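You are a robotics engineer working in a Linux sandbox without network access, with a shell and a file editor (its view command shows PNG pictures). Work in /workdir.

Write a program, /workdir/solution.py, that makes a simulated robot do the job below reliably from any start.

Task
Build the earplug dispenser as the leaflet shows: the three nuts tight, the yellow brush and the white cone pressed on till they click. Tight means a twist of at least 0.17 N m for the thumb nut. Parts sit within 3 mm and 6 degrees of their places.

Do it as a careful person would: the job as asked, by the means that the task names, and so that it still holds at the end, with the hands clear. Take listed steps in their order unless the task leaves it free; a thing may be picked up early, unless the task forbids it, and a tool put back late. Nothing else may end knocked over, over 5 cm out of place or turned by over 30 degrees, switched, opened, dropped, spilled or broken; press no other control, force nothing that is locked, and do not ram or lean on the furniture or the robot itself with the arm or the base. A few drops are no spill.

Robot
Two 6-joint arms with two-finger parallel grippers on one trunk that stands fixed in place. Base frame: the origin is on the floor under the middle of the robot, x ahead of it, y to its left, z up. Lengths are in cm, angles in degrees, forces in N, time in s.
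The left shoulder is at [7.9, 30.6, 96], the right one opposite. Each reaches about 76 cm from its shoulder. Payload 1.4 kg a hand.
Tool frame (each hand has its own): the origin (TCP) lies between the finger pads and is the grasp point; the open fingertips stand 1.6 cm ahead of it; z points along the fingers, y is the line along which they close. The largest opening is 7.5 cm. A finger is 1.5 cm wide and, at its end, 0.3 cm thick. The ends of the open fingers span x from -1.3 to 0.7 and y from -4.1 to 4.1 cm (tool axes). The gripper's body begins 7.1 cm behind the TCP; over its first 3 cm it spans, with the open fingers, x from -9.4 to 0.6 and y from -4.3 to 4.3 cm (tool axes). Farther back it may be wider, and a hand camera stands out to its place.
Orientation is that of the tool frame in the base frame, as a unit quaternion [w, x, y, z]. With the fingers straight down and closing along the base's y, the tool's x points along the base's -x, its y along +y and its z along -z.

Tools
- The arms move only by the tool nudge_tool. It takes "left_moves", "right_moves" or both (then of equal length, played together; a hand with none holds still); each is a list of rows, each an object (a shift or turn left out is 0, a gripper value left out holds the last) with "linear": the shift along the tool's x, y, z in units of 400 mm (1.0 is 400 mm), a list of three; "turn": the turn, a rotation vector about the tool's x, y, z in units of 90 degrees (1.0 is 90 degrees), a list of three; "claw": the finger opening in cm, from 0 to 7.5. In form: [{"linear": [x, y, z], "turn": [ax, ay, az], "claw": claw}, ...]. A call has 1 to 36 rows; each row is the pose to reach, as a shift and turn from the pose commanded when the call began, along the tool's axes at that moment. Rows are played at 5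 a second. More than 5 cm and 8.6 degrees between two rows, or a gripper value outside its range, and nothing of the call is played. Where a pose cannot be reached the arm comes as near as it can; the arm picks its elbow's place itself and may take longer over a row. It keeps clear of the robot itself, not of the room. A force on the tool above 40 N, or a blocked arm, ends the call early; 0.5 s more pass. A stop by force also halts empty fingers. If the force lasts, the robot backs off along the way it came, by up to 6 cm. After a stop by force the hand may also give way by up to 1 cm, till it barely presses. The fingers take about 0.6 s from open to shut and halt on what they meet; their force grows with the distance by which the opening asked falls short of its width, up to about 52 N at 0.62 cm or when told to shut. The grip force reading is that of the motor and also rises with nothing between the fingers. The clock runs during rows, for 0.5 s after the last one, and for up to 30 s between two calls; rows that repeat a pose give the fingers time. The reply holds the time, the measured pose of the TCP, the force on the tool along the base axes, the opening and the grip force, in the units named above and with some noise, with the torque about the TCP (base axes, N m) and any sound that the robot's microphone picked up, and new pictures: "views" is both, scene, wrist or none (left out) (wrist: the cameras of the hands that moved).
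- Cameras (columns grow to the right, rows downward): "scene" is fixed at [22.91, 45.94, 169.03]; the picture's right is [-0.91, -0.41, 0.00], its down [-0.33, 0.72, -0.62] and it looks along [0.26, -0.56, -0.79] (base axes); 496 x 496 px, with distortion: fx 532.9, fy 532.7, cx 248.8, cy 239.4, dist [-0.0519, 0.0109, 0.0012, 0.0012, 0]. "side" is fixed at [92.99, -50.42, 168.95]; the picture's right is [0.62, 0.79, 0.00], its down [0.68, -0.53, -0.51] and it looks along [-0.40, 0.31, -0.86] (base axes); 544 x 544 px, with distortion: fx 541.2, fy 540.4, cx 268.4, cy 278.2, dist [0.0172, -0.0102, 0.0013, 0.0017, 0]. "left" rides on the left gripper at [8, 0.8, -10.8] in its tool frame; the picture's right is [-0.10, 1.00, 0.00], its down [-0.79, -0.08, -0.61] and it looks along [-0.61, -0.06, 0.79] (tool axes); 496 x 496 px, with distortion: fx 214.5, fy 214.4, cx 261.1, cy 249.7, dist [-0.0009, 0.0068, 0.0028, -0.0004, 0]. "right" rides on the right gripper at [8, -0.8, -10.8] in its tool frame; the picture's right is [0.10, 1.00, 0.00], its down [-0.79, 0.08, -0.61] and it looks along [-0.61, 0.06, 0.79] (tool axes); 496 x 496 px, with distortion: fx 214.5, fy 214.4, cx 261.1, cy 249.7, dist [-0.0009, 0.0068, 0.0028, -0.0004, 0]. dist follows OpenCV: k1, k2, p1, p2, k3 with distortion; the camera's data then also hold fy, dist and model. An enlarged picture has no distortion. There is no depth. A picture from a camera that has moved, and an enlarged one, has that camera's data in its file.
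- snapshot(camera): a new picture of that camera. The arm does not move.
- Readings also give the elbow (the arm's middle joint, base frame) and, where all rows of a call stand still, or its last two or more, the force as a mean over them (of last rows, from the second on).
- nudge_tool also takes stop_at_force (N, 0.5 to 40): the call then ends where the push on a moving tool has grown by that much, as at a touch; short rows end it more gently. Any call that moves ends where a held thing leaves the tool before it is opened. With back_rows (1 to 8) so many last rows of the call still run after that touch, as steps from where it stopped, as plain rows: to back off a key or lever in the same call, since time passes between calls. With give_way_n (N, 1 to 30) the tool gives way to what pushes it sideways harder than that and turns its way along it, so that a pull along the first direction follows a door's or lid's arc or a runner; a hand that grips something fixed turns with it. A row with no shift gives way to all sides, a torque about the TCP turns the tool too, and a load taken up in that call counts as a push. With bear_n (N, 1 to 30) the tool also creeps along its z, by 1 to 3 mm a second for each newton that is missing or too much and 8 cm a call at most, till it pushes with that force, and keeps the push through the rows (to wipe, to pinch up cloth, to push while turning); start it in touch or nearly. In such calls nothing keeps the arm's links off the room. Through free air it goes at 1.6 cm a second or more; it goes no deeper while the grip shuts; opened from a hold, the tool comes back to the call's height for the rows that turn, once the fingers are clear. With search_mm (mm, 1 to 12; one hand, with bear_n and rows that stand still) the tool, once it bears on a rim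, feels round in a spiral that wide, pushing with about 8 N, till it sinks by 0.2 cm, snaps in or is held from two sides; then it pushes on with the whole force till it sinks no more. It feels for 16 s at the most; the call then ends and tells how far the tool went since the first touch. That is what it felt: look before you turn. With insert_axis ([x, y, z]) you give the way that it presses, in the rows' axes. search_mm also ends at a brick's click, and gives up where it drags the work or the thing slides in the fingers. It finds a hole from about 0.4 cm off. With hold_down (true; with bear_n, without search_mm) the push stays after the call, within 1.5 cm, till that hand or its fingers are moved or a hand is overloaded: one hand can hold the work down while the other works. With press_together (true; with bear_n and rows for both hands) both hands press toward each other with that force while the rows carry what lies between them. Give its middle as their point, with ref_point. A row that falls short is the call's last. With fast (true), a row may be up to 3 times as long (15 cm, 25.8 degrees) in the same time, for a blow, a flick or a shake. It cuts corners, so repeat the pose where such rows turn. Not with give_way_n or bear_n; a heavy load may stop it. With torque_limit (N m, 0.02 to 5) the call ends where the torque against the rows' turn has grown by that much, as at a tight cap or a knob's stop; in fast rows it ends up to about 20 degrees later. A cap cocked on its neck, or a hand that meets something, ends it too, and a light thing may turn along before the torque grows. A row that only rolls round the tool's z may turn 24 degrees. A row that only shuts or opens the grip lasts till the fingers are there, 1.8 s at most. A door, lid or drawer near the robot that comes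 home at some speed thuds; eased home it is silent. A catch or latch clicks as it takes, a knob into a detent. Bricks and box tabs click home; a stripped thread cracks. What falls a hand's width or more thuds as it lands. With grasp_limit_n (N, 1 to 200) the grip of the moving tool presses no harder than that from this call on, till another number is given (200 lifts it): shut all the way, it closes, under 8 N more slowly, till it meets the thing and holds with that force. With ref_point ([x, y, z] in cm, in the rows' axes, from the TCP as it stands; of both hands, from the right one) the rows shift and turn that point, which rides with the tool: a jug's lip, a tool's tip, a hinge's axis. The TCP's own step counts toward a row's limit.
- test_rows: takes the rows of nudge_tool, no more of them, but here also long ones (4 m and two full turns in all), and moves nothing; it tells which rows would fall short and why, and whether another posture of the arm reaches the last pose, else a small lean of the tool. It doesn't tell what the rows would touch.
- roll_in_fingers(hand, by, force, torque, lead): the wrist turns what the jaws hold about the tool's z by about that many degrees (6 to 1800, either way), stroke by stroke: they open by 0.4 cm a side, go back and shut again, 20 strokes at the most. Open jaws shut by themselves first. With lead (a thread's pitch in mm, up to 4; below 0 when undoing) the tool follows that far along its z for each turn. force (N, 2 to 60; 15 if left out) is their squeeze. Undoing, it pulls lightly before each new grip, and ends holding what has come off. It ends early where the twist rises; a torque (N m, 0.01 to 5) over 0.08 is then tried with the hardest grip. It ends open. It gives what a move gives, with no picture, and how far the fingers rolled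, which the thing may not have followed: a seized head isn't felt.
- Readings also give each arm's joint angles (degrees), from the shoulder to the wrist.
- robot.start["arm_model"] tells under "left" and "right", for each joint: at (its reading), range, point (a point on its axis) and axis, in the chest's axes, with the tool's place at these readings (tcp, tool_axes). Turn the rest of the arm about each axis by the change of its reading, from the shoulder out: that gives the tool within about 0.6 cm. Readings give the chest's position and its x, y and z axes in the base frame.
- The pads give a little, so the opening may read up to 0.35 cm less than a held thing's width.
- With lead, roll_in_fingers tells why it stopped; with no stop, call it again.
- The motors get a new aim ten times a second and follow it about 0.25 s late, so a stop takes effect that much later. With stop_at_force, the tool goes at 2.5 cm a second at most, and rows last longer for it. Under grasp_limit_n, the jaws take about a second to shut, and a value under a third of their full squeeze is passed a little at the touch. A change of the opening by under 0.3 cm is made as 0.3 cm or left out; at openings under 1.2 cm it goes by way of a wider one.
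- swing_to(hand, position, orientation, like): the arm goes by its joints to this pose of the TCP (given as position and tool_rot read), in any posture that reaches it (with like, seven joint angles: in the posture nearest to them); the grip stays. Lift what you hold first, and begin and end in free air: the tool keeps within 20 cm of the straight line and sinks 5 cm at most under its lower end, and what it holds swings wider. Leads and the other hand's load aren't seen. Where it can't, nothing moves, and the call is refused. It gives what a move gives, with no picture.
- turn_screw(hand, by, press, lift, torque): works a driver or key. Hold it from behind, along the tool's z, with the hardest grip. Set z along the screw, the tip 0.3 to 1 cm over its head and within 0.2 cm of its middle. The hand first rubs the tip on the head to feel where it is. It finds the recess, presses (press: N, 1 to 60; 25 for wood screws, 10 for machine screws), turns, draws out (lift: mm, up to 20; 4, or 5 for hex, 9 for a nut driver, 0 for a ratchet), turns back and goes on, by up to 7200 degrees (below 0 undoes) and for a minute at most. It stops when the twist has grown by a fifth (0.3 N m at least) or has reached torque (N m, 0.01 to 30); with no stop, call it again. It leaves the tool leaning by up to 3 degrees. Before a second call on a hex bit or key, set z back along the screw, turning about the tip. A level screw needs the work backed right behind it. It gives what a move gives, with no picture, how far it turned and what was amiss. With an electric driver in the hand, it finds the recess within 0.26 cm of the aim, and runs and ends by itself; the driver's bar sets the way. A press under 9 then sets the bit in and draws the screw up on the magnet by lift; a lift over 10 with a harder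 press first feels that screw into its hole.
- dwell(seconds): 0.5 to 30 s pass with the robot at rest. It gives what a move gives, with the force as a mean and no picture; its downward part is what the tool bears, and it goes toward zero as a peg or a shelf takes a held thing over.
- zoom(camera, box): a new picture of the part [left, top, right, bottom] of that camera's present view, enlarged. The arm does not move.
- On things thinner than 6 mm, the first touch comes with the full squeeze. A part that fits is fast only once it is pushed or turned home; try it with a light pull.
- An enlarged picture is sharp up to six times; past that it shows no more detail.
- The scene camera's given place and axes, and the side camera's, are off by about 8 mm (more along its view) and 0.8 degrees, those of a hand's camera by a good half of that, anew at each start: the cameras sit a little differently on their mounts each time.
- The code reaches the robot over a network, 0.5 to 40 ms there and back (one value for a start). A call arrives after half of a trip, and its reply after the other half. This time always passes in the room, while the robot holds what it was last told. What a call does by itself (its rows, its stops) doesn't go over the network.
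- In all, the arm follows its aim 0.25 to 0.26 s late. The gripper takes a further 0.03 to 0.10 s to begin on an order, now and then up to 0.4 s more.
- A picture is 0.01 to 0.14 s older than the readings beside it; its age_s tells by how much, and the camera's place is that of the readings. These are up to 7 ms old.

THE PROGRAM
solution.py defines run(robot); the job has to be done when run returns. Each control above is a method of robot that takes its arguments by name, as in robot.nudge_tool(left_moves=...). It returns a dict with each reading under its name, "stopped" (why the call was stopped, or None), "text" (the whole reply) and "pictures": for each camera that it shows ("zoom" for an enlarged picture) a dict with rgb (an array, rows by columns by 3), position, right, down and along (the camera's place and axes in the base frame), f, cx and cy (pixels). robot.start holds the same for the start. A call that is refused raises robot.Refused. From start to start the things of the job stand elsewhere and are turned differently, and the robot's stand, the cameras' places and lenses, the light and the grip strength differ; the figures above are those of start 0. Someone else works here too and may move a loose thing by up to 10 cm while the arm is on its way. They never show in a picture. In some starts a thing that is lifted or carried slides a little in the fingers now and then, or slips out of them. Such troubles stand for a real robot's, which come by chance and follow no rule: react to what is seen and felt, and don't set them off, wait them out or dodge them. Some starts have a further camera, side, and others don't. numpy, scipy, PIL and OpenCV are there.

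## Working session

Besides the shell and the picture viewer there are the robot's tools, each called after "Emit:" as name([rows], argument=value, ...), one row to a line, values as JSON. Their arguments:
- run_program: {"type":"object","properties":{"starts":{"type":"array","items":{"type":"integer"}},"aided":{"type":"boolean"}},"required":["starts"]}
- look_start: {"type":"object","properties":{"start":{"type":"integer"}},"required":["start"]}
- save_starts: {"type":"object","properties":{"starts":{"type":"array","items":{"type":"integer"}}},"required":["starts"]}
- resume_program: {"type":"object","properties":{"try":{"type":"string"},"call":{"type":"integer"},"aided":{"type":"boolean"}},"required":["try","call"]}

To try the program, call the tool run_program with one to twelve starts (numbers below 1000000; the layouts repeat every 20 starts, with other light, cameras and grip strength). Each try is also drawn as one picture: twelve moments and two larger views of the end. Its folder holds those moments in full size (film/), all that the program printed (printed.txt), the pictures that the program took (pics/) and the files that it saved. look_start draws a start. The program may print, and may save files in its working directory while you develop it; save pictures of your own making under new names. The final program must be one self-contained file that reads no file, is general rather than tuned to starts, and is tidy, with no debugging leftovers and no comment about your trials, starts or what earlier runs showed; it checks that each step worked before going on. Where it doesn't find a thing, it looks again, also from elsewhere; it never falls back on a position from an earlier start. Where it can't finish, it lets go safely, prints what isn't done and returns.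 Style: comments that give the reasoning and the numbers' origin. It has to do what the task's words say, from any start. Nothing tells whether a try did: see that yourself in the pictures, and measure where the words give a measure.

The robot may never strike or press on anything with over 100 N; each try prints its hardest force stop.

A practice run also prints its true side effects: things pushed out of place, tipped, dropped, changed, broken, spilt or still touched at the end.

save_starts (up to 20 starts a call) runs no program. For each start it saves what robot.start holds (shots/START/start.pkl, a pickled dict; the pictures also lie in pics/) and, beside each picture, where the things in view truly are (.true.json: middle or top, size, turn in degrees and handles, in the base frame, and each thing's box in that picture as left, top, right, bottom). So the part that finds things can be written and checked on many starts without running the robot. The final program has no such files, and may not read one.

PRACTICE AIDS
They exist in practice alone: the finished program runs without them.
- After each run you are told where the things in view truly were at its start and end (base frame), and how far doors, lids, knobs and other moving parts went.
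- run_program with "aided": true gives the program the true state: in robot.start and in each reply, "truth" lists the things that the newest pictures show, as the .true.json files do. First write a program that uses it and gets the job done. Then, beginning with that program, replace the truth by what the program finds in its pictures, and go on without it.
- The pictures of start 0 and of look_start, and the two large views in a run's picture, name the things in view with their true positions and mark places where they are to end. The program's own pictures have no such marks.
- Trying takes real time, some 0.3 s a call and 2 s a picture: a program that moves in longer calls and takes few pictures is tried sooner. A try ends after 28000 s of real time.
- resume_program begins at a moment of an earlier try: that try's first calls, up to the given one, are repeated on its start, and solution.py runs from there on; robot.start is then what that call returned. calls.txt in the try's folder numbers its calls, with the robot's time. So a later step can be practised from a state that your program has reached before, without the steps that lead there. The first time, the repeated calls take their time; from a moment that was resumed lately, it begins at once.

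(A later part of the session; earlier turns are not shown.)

```bash
cd /workdir && cat src/f_room.py src/g_plan.py src/h_look.py
```

```text
# ---------------------------------------------------------------- room for the hand
# Everything stands on the table and is reached from above, so a map of heights tells all:
# a hand that is above it is free, and so is its way straight up.

CELL = 0.125
CORNER = np.array([-32.0, -64.0])
MARGINS = (0.13, 0.38, 1.0)  # kept sideways: the fingers keep one, the rest of the hand the next
CRUISE = 9.0  # long moves pass over the tallest loose part, wherever someone may have put it


@lru_cache(None)
def bare_heights():
    cells = np.stack(np.meshgrid(np.arange(512), np.arange(1024), indexing="ij"), -1) * CELL + CORNER
    x, y = cells[..., 0], cells[..., 1]
    heights = np.where(x < -25.5, -12, ground(cells))
    # Behind the board leans the leaflet; beside it lie other people's things.
    behind = np.where(np.abs(y) < 26, 16.0, 21.0)
    return np.maximum(heights, np.where(x > behind, (3 * (x - behind)).clip(0, 30), -12)).astype(np.float32)


@lru_cache(None)
def skin(shape):
    """Points all over a shape, nowhere farther apart than the smaller margin."""
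    points = [shape.points]
    for solid in shape.solids:
        low, high = solid.table[:, 0].min(0), solid.table[:, 0].max(0)
        grid = np.stack(np.meshgrid(*[np.linspace(a, b, int((b - a) / 0.16) + 2) for a, b in zip(low, high)]), -1)
        grid = grid.reshape(-1, 3)
        points.append(grid[np.abs(solid.distance(grid) + 0.1) < 0.12])
    return np.concatenate(points)


@lru_cache(None)
def finger_points(closed, opened):
    """Points along the edges of the room that the fingers sweep between two openings."""
    # At each z: the x of the slanted edge, and how far the inner and the outer face stand back.
    table = np.array([(-6.6, -9.3, 0.35, 2.5), (-5.3, -9.3, 0.35, 2.5), (-4, -6, 0.27, 2.0), (-0.87, -2.9, 0.07, 0.7),
                      (0.18, -1.95, 0, 0.53), (1.6, -0.65, 0, 0.32)])
    levels = np.r_[np.arange(1.6, -1, -0.4), np.arange(-1.4, -6.7, -0.65)]
    back, inner, outer = [np.interp(levels, table[:, 0], column) for column in table.T[1:]]
    inner, outer = inner + closed / 2, outer + opened / 2
    return np.concatenate([np.c_[0.52 + a * (back - 0.52), side * (inner + b * (outer - inner)), levels] for side in (-1, 1)
                           for a, b in ((0, 0), (0, 0.5), (0, 1), (0.5, 1), (1, 1), (1, 0.5), (1, 0))])


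# The rail, the motors' barrel, the block on it, the camera's bar and the camera.
BODY_POINTS = np.array(
    [*product(np.linspace(-9.4, 0.6, 7), np.linspace(-4.3, 4.3, 6), [-7.1]),
     *product((-9.4, 0.6), np.linspace(-4.3, 4.3, 6), [-9.0]),
     *[3.1 * heading(a) + (-4.4, 0, z) for a in range(0, 360, 45) for z in np.arange(-10.5, -21, -2)],
     *product([-9.2], (-1.2, 1.2), (-10.5, -12)),
     *product(np.arange(0, 8, 1.5), [0], [-11.7]),
     *[(x, y, z) for y in (-1.8, -0.6, 0.6, 1.8) for x, z in ((7.2, -11.3), (8.85, -10.1), (10.35, -12.2))]])

SIGHT_LINE = np.linspace((8, 0, -10.8), PAD, 30)[:26]  # from the camera nearly to the pads


class Relief:
    """The heights of all that stands on the table, spread sideways by each of the margins."""

    def __init__(self, bodies):
        heights = bare_heights().copy()
        for body in bodies:
            if body.shape is not BOARD:
                points = apply(body.T, skin(body.shape))
                np.maximum.at(heights, self.cells(points), points[:, 2])
        self.maps = [cv2.dilate(heights, cv2.getStructuringElement(cv2.MORPH_ELLIPSE, (int(2 * margin / CELL) + 1,) * 2))
                     for margin in MARGINS]

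    @staticmethod
    def cells(points):
        return tuple(((points[..., k] - np.float32(CORNER[k])) / CELL + 0.5).astype(np.int32).clip(0, size - 1)
                     for k, size in enumerate((512, 1024)))

    def depth(self, frames, points, margin=2):
        """By how much each of the frames must rise for these points of it to be free."""
        depths = []
        for some in np.array_split(frames.astype(np.float32), len(frames) // 1000 + 1):
            placed = (some[:, :3, :3] @ points.T.astype(np.float32) + some[:, :3, 3:]).transpose(0, 2, 1)
            depths.append((self.maps[margin][self.cells(placed)] - placed[..., 2]).max(1))
        return np.concatenate(depths)

    def fits(self, hands, width, gap, margin):
        """Which of the hands have room to open by a gap: 1.5 mm under the fingers, 4 mm under the rest."""
        return ((self.depth(hands, finger_points(width, width + gap), margin) < -0.15)
                & (self.depth(hands, BODY_POINTS, margin + 1) < -0.4))

    def route(self, arm, goal, opening):
        """Joint angles from where the arm is to a goal: straight up, over all that is in the way, and down."""
        ends = difference(forward(goal), forward(arm.angles))
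        count = int(norm(ends[:3]) + norm(goal - arm.angles) / 5) + 3
        hands = arm.shoulder @ np.array([forward(q) for q in np.linspace(arm.angles, goal, count)])
        points = [finger_points(*sorted((round(arm.opening, 1), round(opening, 1)))), BODY_POINTS]
        if arm.held:
            points.append(apply(arm.grip, arm.held.shape.points))
        points = np.concatenate(points)
        rise = self.depth(hands, points) + 1.5
        if norm(ends[:2]) > 6 or norm(ends[3:]) > 20:
            rise = np.maximum(rise, CRUISE - (hands[:, 2, :3] @ points.T).min(1) - hands[:, 2, 3])
        apart = np.abs(np.subtract.outer(np.arange(count), np.arange(count)))
        rise = (rise - 0.6 * (apart - 1).clip(0)).max(1).clip(0)
        way = ([moved(hands[0], UP * h) for h in np.arange(0, rise[0], 1.5)]
               + [moved(hand, UP * h) for hand, h in zip(hands, rise)]
               + [moved(hands[-1], UP * h) for h in np.arange(0, rise[-1], 1.5)[::-1]])
        return arm.solve(np.array(way))[0].clip(LOW, HIGH)


# ---------------------------------------------------------------- planning grasps
# The jaws always close across a part's axis. A grasp has to suit both the place where the part
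# lies and the place where it goes; where none does, the part is set down on the board between
# two grasps, which also hands it from one arm to the other. Costs are plain numbers: about 1
# for something that is a little awkward.

REGRASP = 4.0
CONTACTS = [(PAD, 0.0), (np.array([0.15, 0, 1.25]), 0.6), (np.array([-0.3, 0, 1.25]), 0.6)]
ROOMS = [(1.6, 1, 0.0), (0.8, 1, 0.5), (0.4, 0, 2.5)]  # how much wider than a part the jaws open, margin, cost
SPUN = np.array([pose(R=rot(UP * spin)) for spin in range(0, 360, 5)])


@lru_cache(None)
def grasps(kind):
    """Poses of the tool in a part's frame, and the cost of each."""
    points, found = np.r_[finger_points(kind.width + 0.6, kind.width + 0.7), BODY_POINTS], []
    tilts = np.arange(-30, 83, 4) if kind.keyed else np.r_[-180:180:4, 46:63:4]  # far off, each degree counts
    across = pose(R=rot(UP * 90))  # the only way to take the card
    spins = SPUN[:kind.spins // 5] if kind.keyed and kind is not CARD else [across]
    # A wall is taken where it crosses the fingers, which is farther back the flatter they lie.
    contacts = CONTACTS + [(np.array([0.15, 0, z]), 0.6) for z in (0.5, 0.0) if kind is TUBE]
    for tilt, (contact, cost), height, offset in product(tilts, contacts, kind.heights, {kind.offset, -kind.offset}):
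        R = attitude(0, tilt)
        grasp = pose((0, offset, height) - R @ contact, R)
        if kind.shape.distance(apply(across @ grasp, points)).min() > 0.08:
            found += [(spin @ grasp, cost + 0.3 * kind.heights.index(height)) for spin in spins]
    return tuple(map(np.array, zip(*found)))


def aliases(kind, T):
    """The poses in which a part stands as it does at T."""
    same = SPUN[::kind.spins // 5] if kind.keyed else SPUN
    if kind.flips:
        same = np.r_[same, same @ pose(UP * kind.height, rot((180, 0, 0)))]
    return T @ same


def raised(T, height):
    return pose(UP * height) @ T


def trunk_clearance(arm, hands):
    """How far each hand is from where the robot refuses to go. Balls, box and post were fitted to test_rows' answers."""
    balls = np.array([(0, 0, 0, 6), (9, 0, -11, 4), (-4.4, 4, -8, 6), (-4.4, -4, -8, 6), (-4.4, 0, -16.6, 6)])
    placed = pose(SHOULDERS[arm.side]) @ inv(arm.shoulder) @ hands @ np.c_[balls[:, :3], np.ones(len(balls))].T
    x, y, z = placed[..., 0, :], np.abs(placed[..., 1, :]), placed[..., 2, :]
    trunk, post = norm(np.array([x - 14, y - 40, z - 88]).clip(0), axis=0), np.hypot(x - 6, y - 30) - 3
    return (np.minimum(trunk, post) - balls[:, 3]).min(-1)


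def strain(arm, hands):
    """The cost of reaching each hand: a stretched arm lands less exactly, and joints need some play left."""
    q, beyond = arm.solve(hands)
    left, clearance = np.minimum(q - LOW, HIGH - q).min(-1), trunk_clearance(arm, hands)
    cost = (((beyond + 7.3) / 5).clip(0) ** 2 + (2 * beyond + 2).clip(0) ** 2 + ((15 - left) / 12).clip(0) ** 2
            + ((5 - clearance) / 2).clip(0) ** 2 + (q[..., 4] / 75) ** 2 + (q[..., 5] / 150) ** 2)
    return np.where((beyond < -0.15) & (left > 2) & (clearance > 1.5), cost, np.inf)


def hold_costs(arm, kind, options, relief, lift):
    """For each grasp and each of these poses: the cost of holding a part there and of lifting it."""
    hands = options @ grasps(kind)[0][:, None]
    cost = np.full(hands.shape[:2], np.inf)
    some = hands[..., 2, 2] < 0.1
    cost[some] = strain(arm, hands[some])
    some = np.isfinite(cost)
    cost[some] += np.where(relief.depth(hands[some], BODY_POINTS[-12:], 1) < 0, 0, np.inf)  # the camera rules out most
    some = np.isfinite(cost)
    hands = hands[some]
    cramped = np.full(len(hands), np.inf)
    for gap, margin, price in ROOMS:
        rest = np.isinf(cramped)
        cramped[rest] = np.where(relief.fits(hands[rest], kind.width, gap, margin), price, np.inf)
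    cost[some] = (np.maximum(cost[some], strain(arm, raised(hands, lift))) + cramped
                  + 0.6 * (2 + relief.depth(hands, BODY_POINTS)).clip(0, 2)
                  + 1.5 * relief.depth(raised(hands, lift - 2.5), SIGHT_LINE, 0).clip(0, 1))
    return cost


def holds(arm, kind, options, relief, lift=4.0, extra=0.0):
    """For each grasp: the least cost of holding a part at one of these poses, and that pose."""
    cost = hold_costs(arm, kind, options, relief, lift) + extra
    return cost.min(1), options[cost.argmin(1)]


def resting_places(kind, relief, count):
    """Poses on free parts of the board in which a part can be set down."""
    clear = kind.size + 0.6
    cells = np.array([(x, y, 0.0) for x in range(-18, 10) for y in range(-36, 37)])
    cells = cells[within(cells, BOARD_X, BOARD_Y, -clear)]
    disc = np.array([r * heading(a) for r in np.linspace(0, clear, 6) for a in range(0, 360, 15)])
    cells = cells[relief.depth(poses(cells, np.eye(3)), disc) < 0.05]
    return spaced(cells, count) if len(cells) else []


def picks(arm, part, relief):
    """As holds, where a part lies. A small one may be taken with sloping jaws, which right it as they close."""
    kind, options = part.kind, aliases(part.kind, part.T)
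    cost, starts = holds(arm, kind, options, relief)
    if cost.min() > 2 and kind.size < 2.6 and not kind.keyed:
        for slope in (-7, 7, -14, 14, -21, 21):
            lean = pose(UP * kind.heights[0], rot((0, slope, 0))) @ pose(-UP * kind.heights[0])
            other, leaning = holds(arm, kind, options @ lean, relief, extra=(slope / 9) ** 2)
            better = other < cost
            cost[better], starts[better] = other[better], leaning[better]
    return cost, starts


class Leg:
    """One carry: an arm takes a part with the grasp that is best for the pick and for what lies ahead."""

    def __init__(self, arm, part, pick, ahead):
        self.arm, self.part, self.ahead = arm, part, ahead
        k = (pick[0] + ahead[0]).argmin()
        self.cost, self.grasp = pick[0][k] + ahead[0][k], grasps(part.kind)[0][k]
        self.start, self.goal, self.last = pick[1][k], ahead[1][k].copy(), ahead[2][k]


def plan(bench, parts, place, spoilt=()):
    """The first leg of the cheapest way to bring one of these like parts to its place on the base."""
    kind, relief, place = parts[0].kind, bench.relief(), bench.base.T @ pose(place)
    tools, base = grasps(kind)
    for tool in spoilt:  # a grasp like one that went wrong costs more
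        base = base + 1.5 * np.exp(-(norm(tools[:, :3, 2] - tool[:3, 2], axis=1) / 0.2) ** 2)
    goals = np.concatenate([aliases(kind, raised(place, h)) for h in np.unique(np.linspace(0, kind.fall, 4))])
    # For each arm and grasp: the cost of all that is still to do, where the leg ends and whether it is the last.
    ahead = {}
    for arm in bench.arms:
        cost, ends = holds(arm, kind, goals, relief, kind.entry + 1.5, 0.4 * ((goals @ (*kind.middle, 1))[:, 2]
                                                                             - apply(place, kind.middle)[2]))
        if kind in (BRUSH, CONE):  # the steeper the fingers, the less a hard push bends the wrist
            cost += 3 * (1 + tools[:, 2, 2])
        ahead[arm] = (2 * cost + base, ends, np.ones(len(base), bool))
    ways = [(arm, part, picks(arm, part, room)) for part in parts for room in [bench.relief(part)] for arm in bench.arms]
    stops = []
    for regrasps in range(4):
        best = min((Leg(arm, part, pick, ahead[arm]) for arm, part, pick in ways), key=lambda leg: leg.cost)
        least = min(rest.min() for rest, _, _ in ahead.values()) + min(pick[0].min() for _, _, pick in ways)
        if best.cost <= least + REGRASP * (2 * regrasps + 1) or regrasps == 3:
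            return best
        if regrasps < 2:  # upright places first; lying ones only where those don't help
            room = bench.relief(best.part if len(parts) == 1 else None)
            for tilt in kind.rests[1:] if regrasps else [0]:
                yaws = range(0, 180 if kind.flips else 360, 30) if tilt else range(0, kind.spins if kind.keyed else 1, 45)
                for spot, yaw in product(resting_places(kind, room, 12 if tilt or kind.keyed else 20), yaws):
                    R = rot(UP * yaw) @ rot((0, tilt, 0))
                    T = pose(spot - UP * (kind.corners @ R[2]).min(), R)
                    stops.append({arm: holds(arm, kind, aliases(kind, T), room) for arm in bench.arms})
        values = [REGRASP + min((stop[arm][0] + ahead[arm][0]).min() for arm in bench.arms) for stop in stops]
        for (stop, value), arm in product(zip(stops, values), bench.arms):
            rest, ends, last = ahead[arm]
            total = stop[arm][0] + base + value
            better = total < rest
            rest[better], ends[better], last[better] = total[better], stop[arm][1][better], False


def widest_sweep(arm, T, relief):
    """The worth and the hands of the longest easy stroke that turns a nut at T clockwise."""
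    tools, base = grasps(NUT)
    options = (T @ SPUN)[::-1]
    costs, hands = hold_costs(arm, NUT, options, relief, 1.5), options @ tools[:, None]
    some = np.isfinite(costs)
    costs[some] += np.where((relief.depth(hands[some], BODY_POINTS) > -0.8) | (strain(arm, hands[some]) > 2), np.inf, 0)
    # The fingertips cover the nut's head and no more, which keeps them off the collar beside it.
    costs[np.abs(tools[:, 2] @ (0.5, 0, 1.6, 1) - 0.75) > 0.12] = np.inf
    costs = np.tile(costs, 2)
    best = (-np.inf, None)
    for tool, price, row in zip(tools, base, costs):
        for run in np.split(np.arange(len(row)), np.flatnonzero(np.diff(row < 4)) + 1):
            worth = (1 - row[run] / 6).sum() * (1 - price / 3)
            if worth > best[0]:
                best = (worth, options[run[1:-1] % len(options)] @ tool)
    return best


# ---------------------------------------------------------------- the bench: what is where

PARKED = {"left": np.array([30.0, -15, 15, 75, 0, 0]), "right": np.array([-30.0, -15, 15, 75, 0, 0])}


class Bench:
    """The two arms and all that is known to stand on the table."""

    def __init__(self, robot):
        self.robot = robot
        self.fixed = [Body(name, shape, np.eye(4)) for name, shape in (("board", BOARD), ("holders", HOLDERS), ("pegs", PEGS))]
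        self.base = Body("base", BASE, np.eye(4))
        self.loose, self.built = [Part(kind, pose(place)) for kind, place in LAID.items()], [self.base]
        views = []
        for name in ("scene", "side"):
            if name in robot.start["pictures"]:
                size = len(robot.start["pictures"][name]["rgb"])
                picture = robot.zoom(camera=name, box=[0, 0, size, size])["pictures"]["zoom"]
                views.append(View(picture, Camera(camera_pose(picture))))
        likeness, world = find_board(views, self.bodies, 75.1)
        self.arms = [Arm(robot, side, inv(world)) for side in ("right", "left")]

    @property
    def bodies(self):
        return self.fixed + self.built + self.loose

    def relief(self, without=None):
        return Relief([body for body in self.bodies if body is not without])

    def travel(self, arm, goal, opening=None):
        """Take an arm to a hand's pose or to joint angles, with the other arm out of its way."""
        for other in self.arms:
            if other is not arm and np.shape(goal) == (4, 4) and norm(other.angles - PARKED[other.side]) > 12:
                self.travel(other, PARKED[other.side])
        if np.shape(goal) == (4, 4):
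            goal = arm.solve(goal)[0].clip(LOW, HIGH)
        path = self.relief(arm.held).route(arm, goal, arm.opening if opening is None else opening)
        rows = paced(path, 3.0 if arm.held else 4.0)
        # The fingers keep their opening till they have risen clear of what they stood beside.
        claws = [opening if k >= min(6, len(rows) // 2) else None for k in range(len(rows) + 3)]
        return arm.follow(rows, claws, clear=True)

    def viewpoint(self, arm, target, distance, steep, skew, lead):
        """The hand's pose from which its camera sees a target, lead degrees off the picture's middle, clear of the fingers."""
        x, y, _ = target - arm.shoulder[:3, 3]
        azimuth = np.degrees(np.arctan2(y, x)) + skew
        R = attitude(azimuth, steep + lead - 37.6)
        return pose(target - distance * attitude(azimuth, steep)[:, 2] - R @ arm.seat[:3, 3], R)

    def seat_camera(self, arm):
        """Learn how the camera sits on its hand from its view of the fingers, against the bright table."""
        target = np.array([-13, -22 if arm.side == "right" else 22, 0])
        self.travel(arm, self.viewpoint(arm, target, 28, 22, 0, 0), 7)
        views = []
        for opening in (7, 4, 0.8):
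            arm.claw(opening)
            blockers = [Body("fingers", fingers(arm.opening), np.eye(4)), Body("palm", PALM, np.eye(4))]
            views.append(arm.picture(Camera(arm.seat, blockers), 120, 170, 280))
        free = Free([view.camera for view in views], arm.spread[SEAT, SEAT])
        locate([(view, view.camera.blockers[0]) for view in views], free, [], 0.6)
        arm.learn(np.eye(36)[SEAT], free)

    def look(self, arm, spots=(), tiles=(), marks=None, drift=0.0):
        """Take a whole picture and enlarged ones, and learn from the landmarks in them where the camera is.

        The base lies loose on the board. With drift (cm) it may have slid, and takes its share of what the fit finds."""
        camera, rates = arm.camera(), arm.camera_rates()
        marks = self.built if drift else marks or self.fixed + self.built
        others = list(dict.fromkeys(self.bodies + marks))
        slides = drift * np.eye(6)[:, [0, 1, 5]] * (1, 1, 7)
        sways = -slides
        sways[:3, 2] = np.radians(np.cross(sways[3:, 2], camera.T[:3, 3] - self.base.T[:3, 3]))
        free = Free([camera, *camera.blockers] + [arm.held] * bool(arm.held),
                    rates @ arm.spread @ rates.T + sways @ sways.T + doubt(0.01, 0.02))
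        views = [arm.picture(camera, 0, 0, 496)]
        first = locate(list(product(views, marks)), free, others, 0.55, tries=2)
        views += [arm.close_up(camera, points) for points in spots] + [arm.picture(camera, *tile) for tile in tiles]
        share = fit(list(product(views, marks)), free, others, (6, 4, 2, 2))
        note("look", arm.side, first, share, free.surprise, difference(free.T, free.start), views=views, bodies=others)
        self.sure = free.surprise < 6 and share > 0.3
        if self.sure:
            arm.learn(rates, free)
            Free(self.built, np.eye(6)).move(slides @ sways.T @ free.stiffness @ difference(free.T, free.start))
        free.move(difference(arm.hand @ arm.seat, free.T))
        return views


# ---------------------------------------------------------------- looking for parts

SURVEY = {"right": [((-11, -34, 0), -10), ((-11, -12, 0), 15), ((-10, 10, 0), -15)],
          "left": [((-10, 12, 0), 15), ((-11, 32, 0), 15), ((-10, 38, 0), -25)]}
TILES = [(left, top, 176) for top in (0, 140) for left in (0, 160, 320)]
SCATTERED = [LID, NUT, SHORT, BRUSH, CONE, LONG, TUBE]  # the easiest to tell come first


class Searching(Bench):
    """Keeping the list of loose parts complete."""

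    def lookout(self, arm, points, options, but=None):
        """The cost and the hand's pose of the best view of some points. Earlier options of viewpoint are preferred."""
        hands = np.array([self.viewpoint(arm, points.mean(0), *option) for option in product(*options)])
        free = self.relief().depth(hands, np.r_[finger_points(0, 7.5), BODY_POINTS]) < -2
        hidden = [np.any([body.hides(points + 0.2 * UP, eye) for body in self.bodies if body is not but], 0).mean()
                  for eye in (hands @ arm.seat)[:, :3, 3]]
        cost = strain(arm, hands).clip(0, 50) + np.linspace(0, 1.8, len(hands)) + 5 * np.array(hidden) + 100 * ~free
        return cost.min(), hands[cost.argmin()]

    def scan(self, arm, hand, target, spots=(), tiles=()):
        self.travel(arm, hand, 7)
        views = self.look(arm, spots, tiles, self.fixed + self.built + [part for part in self.loose if part.kind.keyed])
        return Scan(stitched(views[1:]), 0.9 * norm(views[0].camera.T[:3, 3] - target), wood_tint(views[0]), self.bodies)

    def around(self, point, radius):
        """Scans of a round patch from two sides."""
        ring, scans = point + radius * np.array([heading(a) for a in range(0, 360, 45)]), []
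        for skews in ((-25, -8), (25, 8)):
            options = ((23 + radius, 30 + radius), (30, 41, 52), skews, [10 + radius])
            ways = [(*self.lookout(arm, np.array([point + UP]), options), arm) for arm in self.arms]
            _, hand, arm = min(ways, key=lambda way: way[0] + norm(way[2].hand[:3, 3] - point) / 30)
            scans.append(self.scan(arm, hand, point, [np.r_[ring, [point + min(radius, 5) * UP]]]))
        return scans

    def missing(self, kind):
        return len(kind.places) - sum(part.kind is kind for part in self.loose + self.built[1:])

    def accept(self, offers, least):
        for score, part in distinct(offers):
            if score > least and self.missing(part.kind) and not any(overlap(part, other) for other in self.loose):
                note("found", part.name, score, part.middle, angle(part.T[:3, 2], UP))
                self.loose.append(part)

    def gather(self, offers):
        """Take missing parts from among these scores and parts. Doubtful ones get a closer look first."""
        checked = []
        for score, part in offers:
            if 0.7 * LIKELY < score < CERTAIN and self.missing(part.kind):
                rivals = sorted([s for s, other in checked if other.kind is part.kind and other not in self.loose])
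                if len(rivals) < self.missing(part.kind) or score > 0.75 * rivals[-self.missing(part.kind)]:
                    scans = self.around(part.middle, part.kind.size + 2)
                    was = score, part.middle
                    score, part = (find_parts([part.kind], scans, self.bodies, part.middle, 2.5) + [(0, part)])[0]
                    note("closer", part.name, *was, score, part.middle, angle(part.T[:3, 2], UP), views=[scans[-1].view], bodies=[part])
            checked.append((score, part))
            self.accept(checked, CERTAIN)
        self.accept(checked, LIKELY)

    def survey(self, kinds, askew=0):
        """Look over the whole table for parts of these kinds."""
        scans = [self.scan(arm, self.viewpoint(arm, np.array(target), 40, 32, skew + askew, 25), target, tiles=TILES)
                 for arm in self.arms for target, skew in SURVEY[arm.side]]
        offers = find_parts(kinds, scans, self.bodies)
        scans.clear()
        self.gather(offers)

    def seek(self, part):
        """Look for a part round the place where it was last seen."""
        self.loose.remove(part)
        near = np.r_[part.middle[:2], 0]
        self.gather(find_parts([part.kind], self.around(near, 14), self.bodies, near, 14))
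```

```bash
cd /workdir && cat src/i_job.py src/j_build.py
```

```text
# ---------------------------------------------------------------- taking and placing

NEAR_VIEWS = ((19, 23, 28), (35, 45, 55), (0, -25, 25), [12])


def turned(spread, R):
    """A pose's covariance, given along the axes R, along the world's."""
    both = np.kron(np.eye(2), R)
    return both @ spread @ both.T


def extent(part, margin=0.0):
    points = apply(part.T, part.kind.corners)
    return points + margin * unit(points - part.middle)


class Handling(Searching):
    """Moving one part at a time."""

    def refit(self, part, views, shift=0.4, turn=6):
        """Find a part anew near where it is thought to lie. Gives the share of its edges that showed."""
        pairs = list(product(views, [part]))
        spread = doubt((shift, shift, shift / 3), min(turn, 2.5 * turn / part.kind.size))
        share = locate(pairs, Free([part], unspun(spread, part), pose(part.middle)), self.bodies)
        # On level ground it can only lie in a few ways, which settles its height and tilt.
        corners, axis = extent(part), part.T[:3, 2]
        floor = ground(corners)
        rests = [*part.kind.rests, 180 * part.kind.flips]
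        rest = min(rests, key=lambda tilt: abs(tilt - angle(axis, UP)))
        if np.ptp(floor) == 0 and abs(corners[:, 2].min() - floor[0]) < 0.3 and abs(rest - angle(axis, UP)) < 8 and rest % 90 == 0:
            R = swing(axis, rot(rest * unit(np.cross(UP, axis))) @ UP) @ part.T[:3, :3]
            part.T = pose(part.middle - R @ part.kind.middle, R)
            part.T = raised(part.T, floor[0] - extent(part)[:, 2].min())
            spread = doubt((0.1, 0.1, 0.05), (0.2, 0.2, 2))
            share = fit(pairs, Free([part], unspun(spread, part), pose(part.middle)), self.bodies)
        note("refit", part.name, share, part.T[:3, 3], angle(part.T[:3, 2], UP), views=views, bodies=self.bodies)
        return share

    def look_at_held(self, arm, spots, drift=0.0):
        """Measure how the held part sits in the fingers."""
        part = arm.held
        views = self.look(arm, spots, drift=drift)
        pairs, results = list(product(views, [part])), []
        # The jaws centre it and set it square; along them it may have slid or swung, now and then a long way.
        for grip, slid, price in ((arm.taken, 0.12, 0), (arm.grip, 0.5, 0.05)):
            part.T = arm.hand @ grip
            spread = turned(doubt((slid, 0.05, slid), (1.5, 25 * slid, 1.5)), arm.hand[:3, :3])
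            share = locate(pairs, Free([part], unspun(spread, part), pose(apply(arm.hand, PAD))), self.bodies, tries=2)
            results.append((share - price, part.T))
        share, part.T = max(results, key=lambda result: result[0])
        # Only its size in the picture tells how far off a part is, which is vague for a small one.
        sight = unit(part.middle - views[0].camera.T[:3, 3])
        farther = sight @ (part.middle - apply(arm.hand @ arm.taken, part.kind.middle))
        part.T = moved(part.T, -sight * np.clip(farther, -0.3, 0.3) * max(1 - (part.kind.size / 2.6) ** 2, 0))
        arm.grip = inv(arm.hand) @ part.T
        note("held", part.name, results[0][0], results[1][0], farther, apply(arm.grip, part.kind.middle) - apply(arm.taken, part.kind.middle), difference(arm.grip, arm.taken)[3:], views=views, bodies=self.bodies)
        return views

    def gap(self, hand, part):
        """How much wider than a part the jaws have room to open there."""
        relief = self.relief(part)
        return next((gap for gap, margin, _ in ROOMS if relief.fits(hand[None], part.kind.width, gap, margin)[0]), ROOMS[-1][0])

    def inspect(self, arm, part, opening=None):
        """Look at a part from above and near by, and find it anew. Gives the share of its edges that showed."""
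        self.travel(arm, self.lookout(arm, extent(part), NEAR_VIEWS, part)[1], opening)
        return self.refit(part, self.look(arm, [extent(part, 1.2)])[1:], 0.5, 8)

    def take(self, leg):
        """Pick up the leg's part. Gives the leg as it is after a close look."""
        arm, part, kind = leg.arm, leg.part, leg.part.kind
        hand, wide = np.eye(4), min(kind.width + 3, 7.4)
        for near in range(3):
            if near:
                hand = leg.start @ leg.grasp
                above = max(extent(part)[:, 2].max() - apply(hand, PAD)[2], 0) + 1.3
                self.travel(arm, raised(hand, above + 2.5), wide)
                share = self.refit(part, self.look(arm, [extent(part, 0.7)])[1:], 0.15, 3)
            else:
                share = self.inspect(arm, part, wide)
            if share < 0.35:
                raise Gone(f"the {kind.name} is not where it was seen")
            leg = Leg(arm, part, picks(arm, part, self.relief(part)), leg.ahead)
            if np.isinf(leg.cost):
                raise Trouble(f"the {kind.name} can't be reached")
            change = difference(leg.start @ leg.grasp, hand)
            if norm(change[:3]) < 1.5 and norm(change[3:]) < 12:
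                break
        hand = leg.start @ leg.grasp
        opening = kind.width + self.gap(hand, part)
        slack = np.diag(1 / np.array([0.13, 0.13, 0.13, 2.5, 2.5, 3]))
        arm.line(raised(hand, above), claw=opening)
        arm.settle(raised(hand, above), PAD, slack / (1 + opening - kind.width))
        arm.line(hand, 0.6)
        arm.settle(hand, PAD, slack, 6)
        arm.claw(0, 6, grasp_limit_n=kind.squeeze)
        note("took", kind.name, arm.side, arm.opening, arm.reply[arm.side + "_grip_force"], difference(arm.hand, hand))
        if not arm.clasps(kind):
            arm.claw(max(opening, min(arm.opening + 0.5, 7.5)))
            raise Gone(f"the fingers missed the {kind.name}")
        # The jaws have drawn the part to their middle and set it square.
        axis = leg.start[:3, 2] * np.sign(leg.start[:3, 2] @ part.T[:3, 2])
        R = swing(part.T[:3, 2], axis) @ part.T[:3, :3]
        part.T = pose(apply(leg.start, kind.middle) - R @ kind.middle, R)
        leg.start, leg.goal = part.T, leg.goal @ inv(leg.start) @ part.T
        miss = difference(inv(arm.hand) @ hand, np.eye(4)) * (1, 0, 1, 0, 1, 0)
        arm.held, arm.clicked = part, False
        arm.grip = arm.taken = pose(miss[:3], rot(miss[3:])) @ inv(hand) @ part.T
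        arm.line(raised(arm.hand, 2.5), 0.8)
        return leg

    def align(self, arm, goal, point, height):
        """Bring the held part to where the shoulder alone, lowering it by this height, takes it to a goal."""
        hand = goal @ inv(arm.grip)
        sink = arm.rates(arm.solve(hand)[0], point)[:3, 1]
        hand = moved(hand, sink * height / sink[2])
        weights = np.diag(1 / np.array([0.05, 0.05, 0.25, 1.5, 1.5, 0.5 if arm.held.kind.spins >= 180 else 3]))
        weights[:2, 2] = -sink[:2] / sink[2] * weights[0, 0]
        if norm(difference(hand, arm.hand)[:3]) > 0.5:
            arm.line(hand, 0.6)
        return arm.settle(hand, apply(arm.grip @ inv(goal), point), weights)

    def engage(self, arm, mouth, tip, depth):
        """Lower the held part till its tip (a point of its own frame) is that deep in the mouth of its guide.

        Where it meets the rim, the wrist bears down lightly and sways sideways while the sinking shoulder
        slides it forward, so it combs the rim for the hole."""
        shoulder, sway = np.eye(6)[[1, 4]]
        for push in range(7):
            miss = apply(arm.held.T, tip) - mouth
            note("sink", miss, arm.reply[arm.side + "_ft_force"])
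            if miss[2] < -depth or norm(miss[:2]) > 0.5:
                break
            rates = arm.rates(arm.angles, mouth)[:3]
            if miss[2] > 0.08 and push < 3:
                arm.follow([arm.angles - shoulder * (miss[2] + 0.35) / rates[2, 1]])
                continue
            centre = arm.rest(arm.q) + arm.effort(arm.q, -1.5 * UP) * (0, 0.5, 0, 1, 1, 1)
            centre += shoulder * friction(arm.q) - sway * (rates[:2, 4] @ miss[:2]) / (rates[:, 4] @ rates[:, 4])
            swings = np.repeat([1, -1, 0.85, -0.7, 0.5], 2) * (1.5 + 0.2 * push)
            arm.send([centre + sway * a - shoulder * 0.025 * k / rates[2, 1] for k, a in enumerate([*swings, 0])])
        return (apply(arm.held.T, tip) - mouth)[2] < -depth

    def insert(self, leg, place):
        """Start the held part on its guide. Gives its pose at the leg's end."""
        arm, part, kind = leg.arm, leg.part, leg.part.kind
        end = inv(self.base.T) @ leg.goal
        start = raised(end, place[2] + kind.entry - apply(end, kind.corners)[:, 2].min())
        tip = apply(inv(start), place + UP * kind.entry)
        guide = next((body for body in self.built[1:] if body.kind is kind.guide), None)
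        spots = [np.r_[apply(raised(start, 1), kind.corners), [place + UP * (kind.entry - 1)]]]
        if kind.spins == 360:
            spots = [rod + np.r_[np.eye(3), -np.eye(3)] * 2 for rod in np.array(on_rods(ROD_TOP + 0.5))]

        def frame():
            """The base's frame after a new look, shifted by the play of the part that guides."""
            views = self.look_at_held(arm, [apply(self.base.T, points) for points in spots], 0.04)
            if not guide:
                return self.base.T
            middle = apply(self.base.T, guide.kind.places[0] + guide.kind.middle)
            guide.T = moved(guide.T, middle - guide.middle)
            fit(list(product(views, [guide])), Free([guide], doubt((0.05, 0.05, 0.02), 0.2)), self.bodies)
            return moved(self.base.T, guide.middle - middle)

        self.travel(arm, raised(self.base.T @ start, 1.5) @ inv(arm.grip))
        T = frame() @ start
        self.align(arm, T, apply(T, tip), 0.5)
        forth = unit((T[:3, 3] - apply(arm.hand, (0, 0, -20))) * (1, 1, 0))
        for short in (0, -0.12, 0.15, -0.25, 0.3):
            T = frame() @ start
            mouth = apply(T, tip)
            self.align(arm, moved(T, -short * forth), mouth - short * forth, 0.5)
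            depth = min(0.7 * kind.entry, 0.45)
            if self.engage(arm, mouth, tip, depth):
                T = frame()
                miss = apply(part.T, tip) - apply(T @ start, tip)
                note("engaged", miss)
                if norm(miss[:2]) < 0.55 and miss[2] < 0.1 - depth:
                    return moved(T @ end, miss * (0.7, 0.7, 0))
            arm.line(raised(arm.hand, mouth[2] + 0.6 - apply(part.T, tip)[2]), 0.6)
        raise Trouble(f"the {kind.name} would not go in")

    def lower(self, arm, goal):
        """Slide the held part down to a goal."""
        for push in range(3):
            height = (arm.held.middle - apply(goal, arm.held.kind.middle))[2]
            note("down", height, difference(arm.held.T, goal), arm.reply[arm.side + "_ft_force"])
            if height < 0.15:
                return
            arm.line(raised(goal, -0.1 - 0.15 * push) @ inv(arm.grip), 0.8)

    def set_down(self, arm, goal):
        """Put the held part down and let go of it."""
        part = arm.held
        self.travel(arm, raised(goal, 1.5) @ inv(arm.grip))
        self.look_at_held(arm, [extent(part, 0.7)])
        hand = goal @ inv(arm.grip)
        arm.line(raised(hand, 0.5), 0.6)
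        arm.settle(raised(hand, 0.5), PAD, np.diag(1 / np.array([0.4, 0.4, 0.2, 1, 1, 5])), 3)
        self.lower(arm, raised(goal, -0.1))
        self.let_go(arm)
        part.T = goal

    def let_go(self, arm):
        part = arm.held
        arm.held = None
        arm.send([arm.rest(arm.q)] * 4, [None] + [part.kind.width + self.gap(arm.hand, part)] * 3)
        arm.line(raised(arm.hand, max(extent(part)[:, 2].max() - apply(arm.hand, PAD)[2], 0) + 3), 0.8)


# ---------------------------------------------------------------- fastening

TIGHT = 0.33  # N m: about twice what the task asks, since the reading is good to some hundredths only
SEATED = np.diag(1 / np.array([0.3, 0.3, 0.25, 3, 3, 8]))  # how well the open fingers must stand round a nut


class Fastening(Handling):
    """Screwing nuts down and pressing clips home."""

    def nut_height(self, arm, nut, sweep):
        """Look at a nut on its rod. Gives its height above its seat."""
        seat = inv(self.base.T) @ nut.T
        self.travel(arm, raised(self.base.T @ sweep[len(sweep) // 2], seat[2, 3] - NUT_SEAT + 2), 4.4)
        views = self.look(arm, [extent(nut, 1)], drift=0.2)
        seen = Part(NUT, nut.T)
        share = locate([(views[1], seen)], Free([seen], doubt((0.04, 0.04, 0.2), 0.5)),
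                       [body for body in self.bodies if body is not nut], tries=2)
        note("nut", share, seen.T[2, 3], difference(self.base.T, np.eye(4)), views=views, bodies=[seen])
        if share < 0.3:
            raise Trouble("a nut is not on its rod")
        nut.T[2, 3] = seen.T[2, 3]
        return max(nut.T[2, 3] - NUT_SEAT, 0)

    def turns(self, arm, nut, degrees):
        """Joint angles that centre the jaws on a nut and carry them round it, clockwise, by each of these angles."""
        hand, axis = arm.hand, pose(nut.middle)
        hand = moved(hand, hand[:3, 1] * (hand[:3, 1] @ (nut.middle - hand[:3, 3])))
        return arm.solve(np.array([axis @ pose(R=rot(-UP * a)) @ inv(axis) @ hand for a in degrees]))[0]

    def tighten(self, arm, nut, span, idle):
        """One stroke in small steps with the hardest grip. Tells whether the nut is tight.

        A seated nut takes about 0.015 N m more for each degree. idle is what the torque reads as a free nut turns."""
        arm.claw(0, 1, grasp_limit_n=200)
        done, twists = 0, [0, 0, 0]
        path = self.turns(arm, nut, range(span + 1))
        while done < span and abs(arm.opening - NUT.width) < 0.4:
            step = min(15 if twists[-1] < 0.06 else 8 if twists[-1] < 0.17 else 4, span - done)
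            way, aims = arm.lead(path[done + step:done:-4][::-1])
            twists.append(arm.send(aims, None, way)[arm.side + "_wrist_torque"][2] - idle)
            done += step
            if twists[-1] > TIGHT and twists[-2] > TIGHT - 0.1:
                break
        note("tighten", done, np.array(twists[3:]), arm.opening)
        arm.send([arm.rest(arm.q)])
        return min(twists[-2:]) > TIGHT - 0.1

    def screw_down(self, nut):
        """Run a nut down its thread with light strokes, which slip where it seats, and tighten it."""
        seat = moved(nut.T, UP * (NUT_SEAT - nut.T[2, 3]))
        relief = self.relief(nut)
        arm, (worth, sweep) = max(((arm, widest_sweep(arm, seat, relief)) for arm in self.arms), key=lambda way: way[1][0])
        sweep, span = inv(self.base.T) @ sweep, 5 * (len(sweep) - 1)
        readings, snug, unseen = [0.08], False, np.inf
        for _ in range(int(2 * 360 * THREAD / PITCH / span)):
            back = sweep[::-1]
            if unseen > 6:
                height, unseen, back = self.nut_height(arm, nut, sweep), 0, sweep[len(sweep) // 2::-1]
            # On the way back the fingertips stay beside the nut's head, but over the collar's wall.
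            first = raised(self.base.T @ sweep[0], height)
            path = arm.solve(np.r_[raised(self.base.T @ back, max(height, 0.6)), [first]])[0]
            way, aims = arm.lead(paced(np.r_[[arm.angles], path], 4.1))
            arm.send([arm.aim] + aims + [aims[-1]] * 2 + [arm.rest(way[-1])],
                     [max(arm.opening, 3.1)] * 3 + [4] * (len(aims) - 3) + [3.3] * 4, way[:-4], grasp_limit_n=200)
            unseen += 1
            if arm.settle(first, PAD, SEATED, 3) > 2.2:
                unseen = np.inf
            elif snug or height < 0.01:
                if self.tighten(arm, nut, span, np.median(readings)):
                    arm.claw(3.1, 1)
                    if self.nut_height(arm, nut, sweep) > 0.2:
                        raise Trouble("a nut jams above its seat")
                    nut.T[2, 3] = NUT_SEAT
                    return
                snug = False
            else:
                count = span // 8 + 1
                way, aims = arm.lead(self.turns(arm, nut, span * np.r_[np.arange(0.5, count), count] / count))
                reply = arm.send([arm.aim] + aims, NUT.width - 0.2, way)
                readings.append(reply[arm.side + "_wrist_torque"][2])
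                note("stroke", height, arm.opening, reply[arm.side + "_grip_force"], readings[-1])
                snug = height < 0.12 and readings[-1] > np.median(readings) + 0.055
                if reply[arm.side + "_grip_force"] > 4:
                    height = max(height - PITCH * span / 360, 0)
                    nut.T[2, 3] = NUT_SEAT + height
                else:
                    unseen = np.inf
            if unseen > 6:
                arm.claw(3.1, 1)
        raise Trouble("a nut does not get tight")

    def press_home(self, arm):
        """Press the held part straight down, each time harder, till it clicks. Push fits take 24 N at most.

        The pushes are short: the soft wrist trails them so far that a lasting one counts as a blocked arm."""
        for force in (14, 20, 26, 26, 31, 36):
            if not arm.clicked:
                light, hard = [arm.rest(arm.q) + arm.effort(arm.q, -f * UP) for f in (3, force)]
                reply = arm.send(np.linspace(light, hard, 4)[[0, 1, 2, 3, 3, 2, 1, 0]])
                note("press", force, arm.held.T[:3, 3], reply[arm.side + "_ft_force"], extra(reply))
        if not arm.clicked:
            raise Trouble(f"the {arm.held.name} does not click")

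    def confirm(self, arm, part, place):
        """Check by a look that a part which was let go sits at its place, and count it as built."""
        kind = part.kind
        spin = rotvec(self.base.T[:3, :3].T @ part.T[:3, :3])[2]
        R = self.base.T[:3, :3] @ rot(UP * (kind.spins * round(spin / kind.spins) if kind.keyed else spin))
        home = inv(self.base.T) @ pose(apply(self.base.T, place), R)
        for again in (False, True):
            part.T = self.base.T @ home
            if again:
                self.travel(arm, self.lookout(arm, extent(part), ((19, 24), (55, 45, 65), (-25, 25, 0), [12]), part)[1], 7)
            views = self.look(arm, [extent(part, 0.7)], drift=0.1)
            free = Free([part], unspun(doubt((0.1, 0.1, 0.2 + kind.fall / 2), 2.5 / kind.size), part), pose(part.middle))
            share = locate(list(product(views, [part])), free, self.bodies, tries=3)
            miss = difference(free.T, free.start)
            note("confirm", kind.name, share, miss, views=views, bodies=self.bodies)
            if share > 0.3 and norm(miss[:2]) < 0.35 and miss[2] < (0.4 if kind is NUT else 0.2) and np.abs(miss[3:]).max() < 5:
                part.T = self.base.T @ home
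                self.loose.remove(part)
                self.built.append(part)
                return
        raise (Trouble if share > 0.4 else Gone)(f"the {kind.name} does not sit at its place")


# ---------------------------------------------------------------- the whole job

class Job(Fastening):
    """The leaflet's steps in their order. A step that goes wrong is begun anew."""

    def carry(self, leg, place):
        """Do one leg. Tells whether its part is now at its place."""
        self.leg = leg = self.take(leg)
        arm, part = leg.arm, leg.part
        if not leg.last:
            self.set_down(arm, leg.goal)
            return False
        goal = self.insert(leg, place)
        if part.kind in (BRUSH, CONE):
            self.press_home(arm)
        else:
            self.lower(arm, goal)
        self.let_go(arm)
        self.confirm(arm, part, place)
        return True

    def recover(self, trouble):
        """Free the hand, putting what it holds back where it was taken, and find the part if it is gone."""
        arm, part = self.leg.arm, self.leg.part
        if arm.held and not isinstance(trouble, Gone):
            return self.set_down(arm, self.leg.start)
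        arm.held = None
        if arm.reply[arm.side + "_grip_force"] > 4:
            arm.claw(min(arm.opening + 0.8, 7.5))
        arm.line(raised(arm.hand, 4))
        if isinstance(trouble, Gone) and part in self.loose:
            self.seek(part)

    def bring(self, kind, place):
        """Bring a part of this kind to a place in the dispenser. Gives that part."""
        trouble, spoilt, surveys = None, [], [-14, 14, 0]
        for _ in range(16):
            try:
                if trouble:
                    self.recover(trouble)
                    trouble = None
                while surveys and not any(part.kind is kind for part in self.loose):
                    self.survey([kind], surveys.pop(0))
                parts = [part for part in self.loose if part.kind is kind]
                if not parts or len(spoilt) > 7:
                    break
                self.leg = plan(self, parts, place, spoilt)
                note("LEG", kind.name, self.leg.arm.side, self.leg.cost, self.leg.last, self.leg.arm.reply["clock"])
                if np.isinf(self.leg.cost):
                    raise Gone(f"the {kind.name} can't be reached")
                if self.carry(self.leg, place):
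                    return self.leg.part
            except Trouble as new:
                note("TROUBLE", new)
                trouble = new
                spoilt.append(self.leg.grasp)
        raise Trouble(f"the {kind.name} could not be found or put in")

    def build(self):
        for arm in self.arms[::-1]:
            self.seat_camera(arm)
        self.survey(SCATTERED)
        self.go_on()

    def go_on(self):
        for kind in KINDS:
            for place in kind.places[sum(part.kind is kind for part in self.built[1:]):]:
                save(self)
                part = self.bring(kind, np.array(place))
                if kind is NUT and SCREW:
                    save(self)
                    self.screw_down(part)
```

```bash
cd /workdir && cat dev/common.py dev/main.py dev/build.py dev/note.py dev/rec.py dev/ed.py dev/ck.py
```

```text
KN={k.name:k for k in KINDS}
def save(B):
    """checkpoint for resume_program, keyed by the call number"""
    d={'arms':[{k:v for k,v in vars(A).items() if k not in('robot','held','reply','lens')}|{'held':B.loose.index(A.held) if A.held else None,'lens':{**A.lens,'rgb':[0]*496},'reply':{**A.reply,'pictures':None}} for A in B.arms],
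       'loose':[(p.name,p.T) for p in B.loose],'built':[(p.name,p.T) for p in B.built]}
    pickle.dump(d,open('ck_%d.pkl'%NOTE['robot'].n,'wb')); note('SAVED', 'real %.0f'%(time.time()-NOTE['t0']))
NOTE['t0']=time.time()
def restore(robot,f,cls):
    d=pickle.load(open(f,'rb')); B=cls.__new__(cls); B.robot=robot
    B.fixed=[Body(n,sh,np.eye(4)) for n,sh in(("board", BOARD), ("holders", HOLDERS), ("pegs", PEGS))]
    B.base=Body('base',BASE,dict(d['built']).get('base',np.eye(4)))
    B.loose=[Part(KN[n],T) for n,T in d['loose']]; B.built=[B.base]+[Part(KN[n],T) for n,T in d['built'] if n!='base']; B.arms=[]
    for a in d['arms']:
        A=Arm.__new__(Arm); A.drag,A.bias=np.zeros((2,6)); vars(A).update(a); A.robot=robot; A.held=None if a['held'] is None else B.loose[a['held']]; B.arms.append(A)
    return B
def extra(r): return [l for l in r['text'].split('\n') if not l.startswith(('clock','left_','right_','chest','right joints','left joints'))]
SCREW=False
def main(robot):
    Job(robot).build()
"""build.py [main.py] : src/*.py (+ dev recorder + main) -> solution.py"""
import glob,sys
s=''.join(open(f).read() for f in sorted(glob.glob('/workdir/src/*.py')))
if len(sys.argv)>1:
    s+='\n\n'+open('/workdir/dev/note.py').read()+open('/workdir/dev/rec.py').read()
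    for m in sys.argv[1:]: s+='\n\n'+open(m).read()
open('/workdir/solution.py','w').write(s); compile(s,'solution.py','exec'); print(len(s.splitlines()),'lines')
NOTE={'n':0,'shots':[]}
def note(*a,views=None,bodies=()):
    R=NOTE.get('robot'); n=R.n if R else 0
    print(n,*[('%.2f'%x if isinstance(x,(float,np.floating)) else str(x).replace('  ',' ').replace('  ',' ')) for x in a])
    if views and R and not NOTE.get('replay'):
        with open('notes.pkl','ab') as f: pickle.dump((n,a[0],len(views),views[0].camera.T,views[0].camera.blockers[0].T,[(b.name,b.T) for b in bodies]),f)
import pickle, sys, time, traceback
np.set_printoptions(precision=2, suppress=True, linewidth=200)
class Recorder:
    def __init__(s, robot):
        s.robot, s.f, s.n = robot, open('rec.pkl', 'wb'), 0
        s.start, s.Refused = robot.start, robot.Refused
        s.real = {}
        s.put('start', {}, robot.start)
    def put(s, name, kw, r):
        r = dict(r)
        r['pictures'] = {k: {**p, 'rgb': cv2.imencode('.png', p['rgb'])[1]} for k, p in (r.get('pictures') or {}).items()}
        pickle.dump((name, kw, r), s.f); s.f.flush()
    def __getattr__(s, name):
        def call(**kw):
            t = time.time(); r = getattr(s.robot, name)(**kw); s.n += 1
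            e = s.real.setdefault(name, [0, 0]); e[0] += 1; e[1] += time.time() - t
            s.put(name, kw, {**r, 'real': time.time() - t}); return r
        return call
def run(robot):
    out = sys.stdout; sys.stdout = open('log.txt', 'w', buffering=1); t = time.time(); R = Recorder(robot); msg = ''; NOTE['robot'] = R
    try: msg = main(R) or ''
    except Exception: msg = traceback.format_exc()[-600:]; traceback.print_exc(file=sys.stdout)
    sys.stdout = out
    print(msg, 'real %.0f' % (time.time() - t), {k: (v[0], round(v[1])) for k, v in R.real.items()})
def sub(f,a,b,n=1):
    f=f if f.startswith('/') else '/workdir/src/'+f+'.py'
    s=open(f).read(); assert a in s,(f,a); open(f,'w').write(s.replace(a,b) if n==0 else s.replace(a,b,n))
def between(f,a,b,new):
    """replace from the start of a up to (not including) b; b None: to the end"""
    f=f if f.startswith('/') else '/workdir/src/'+f+'.py'
    s=open(f).read(); i=s.index(a); j=len(s) if b is None else s.index(b,i+1); open(f,'w').write(s[:i]+new+s[j:])
from load import *
import time
exec(open('/workdir/dev/common.py').read())
def ck(run,n):
    import glob
    return restore(None,glob.glob('/workdir/runs/'+run.replace('/','_start'))[0]+'/ck_%d.pkl'%n,Job)
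```

```bash
cd /workdir && cat dev/t_plan.py dev/load.py && tail -12 runs/026_start126/log.txt | cut -c1-400
```

```text
from load import *
import resource
def stand(s): return {3:(0,-5),15:(0,-5),16:(0,-5),6:(-15,-15),9:(-15,-15),18:(-15,-15)}.get(s%20,(0,0))
def origin(s): return np.array([61+float(os.environ.get("DX",0))+stand(s)[0],-12+stand(s)[1],75.1])
K={k.name:k for k in KINDS}
class FA(Arm):
    def __init__(s,side,floor): s.side=side; s.guess=floor@pose(SHOULDERS[side]); s.state=FIRST_GUESS.copy(); s.held=None
def fake(s):
    B=Bench.__new__(Bench); B.fixed=[Body(n,sh,np.eye(4)) for n,sh in(("board", BOARD), ("holders", HOLDERS), ("pegs", PEGS))]
    B.base=Body('base',BASE,np.eye(4)); B.built=[B.base]; B.loose=[Part(k,pose(p)) for k,p in LAID.items()]+[Part(K[n],T) for n,T in pickle.load(open('/workdir/dev/lay.pkl','rb'))[s]]
    B.arms=[FA(x,pose(-origin(s))) for x in('right','left')]; return B
def one(s):
    B=fake(s); o=f'{s}:'; t=time.time()
    for k in KINDS:
        o+=' |'+k.name[:2]
        for pl in k.places:
            o+=' '
            for i in range(4):
                L=plan(B,[p for p in B.loose if p.kind is k],np.array(pl))
                if i==0: o+='%.1f'%L.cost
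                o+=L.arm.side[0].upper()+'%.0f>%.0f'%(angle((L.start@L.grasp)[:3,2],-UP),angle((L.goal@L.grasp)[:3,2],-UP))
                L.part.T=L.goal
                if L.last or not np.isfinite(L.cost): break
            L.part.T=pose(pl); B.loose.remove(L.part); B.built.append(L.part)
    print(o,'%.0fs %dM'%(time.time()-t,resource.getrusage(0).ru_maxrss//1000),flush=True)
if __name__=='__main__':
    from multiprocessing import Pool
    with Pool(2) as p: p.map(one,[int(a) for a in sys.argv[1:]] or range(20),1)
import os; os.environ["OMP_NUM_THREADS"]=os.environ["OPENBLAS_NUM_THREADS"]="1"
import glob,sys,pickle,time
sys.path.insert(0,'/workdir/dev')
from util import *
for _f in sorted(glob.glob('/workdir/src/*.py')):
    exec(compile(open(_f).read(),_f,'exec'))
exec(open('/workdir/dev/note.py').read())
np.set_printoptions(precision=2,suppress=True,linewidth=200)
def bright(a,g=.7): return (255*(a/255.)**g).astype('uint8')
def overlay(view,bodies,others=(),up=1,crop=None):
    im=bright(view.rgb)
    if up!=1: im=cv2.resize(im,None,fx=up,fy=up,interpolation=cv2.INTER_CUBIC)
    for b in bodies:
        P,px,n,d=drawn(view,b.T,seen_edges(view.camera.T[:3,3],b,list(bodies)+list(others)))
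        if not len(P): continue
        o,c=edge_offsets(view,px,n,2)
        for p,g in zip(px,(c>0)&(abs(o)<1.2)):
            u,v=np.round((p+.5)*up-.5).astype(int); im[v,u]=(0,255,0) if g else (255,0,0)
    return im
def records(d):
    out=[]
    with open(d+'/rec.pkl','rb') as f:
        while True:
            try: out.append(pickle.load(f))
            except Exception: return out
def decode(r):
    r=dict(r); r['pictures']={k:{**p,'rgb':cv2.imdecode(p['rgb'],1)} for k,p in r['pictures'].items()}; return r
class EndOfRecord(Exception): pass
class Replay:
    class Refused(Exception): pass
    def __init__(s,d,stop=None): s.R=records(d); s.start=decode(s.R[0][2]); s.n=0; s.stop=stop
    def __getattr__(s,name):
        def call(**kw):
            s.n+=1
            if s.n>=len(s.R) or s.n==s.stop: raise EndOfRecord('end')
            if s.R[s.n][0]!=name: raise EndOfRecord(f'call {s.n}: {name} but recorded {s.R[s.n][0]}')
            return decode(s.R[s.n][2])
        return call
              ~~~~~~~~~~~~~~~~~~~^^^^^^^^^^^^^^^^^^^^^^^^^^^^^^^^^^^^^^^^^^^^^^^^^^^^^^^^^^^^^^^^^^^^^
                                  orientation=[w, x, y, z], like=self.reply[self.side + "_joint angles"]))
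                                  ^^^^^^^^^^^^^^^^^^^^^^^^^^^^^^^^^^^^^^^^^^^^^^^^^^^^^^^^^^^^^^^^^^^^^^^
  File "solution.py", line 2107, in call
    t = time.time(); r = getattr(s.robot, name)(**kw); s.n += 1
                         ~~~~~~~~~~~~~~~~~~~~~~^^^^^^
           ~~~~~~~~~~~~^^
Refused: it found no way there; nothing moved
```

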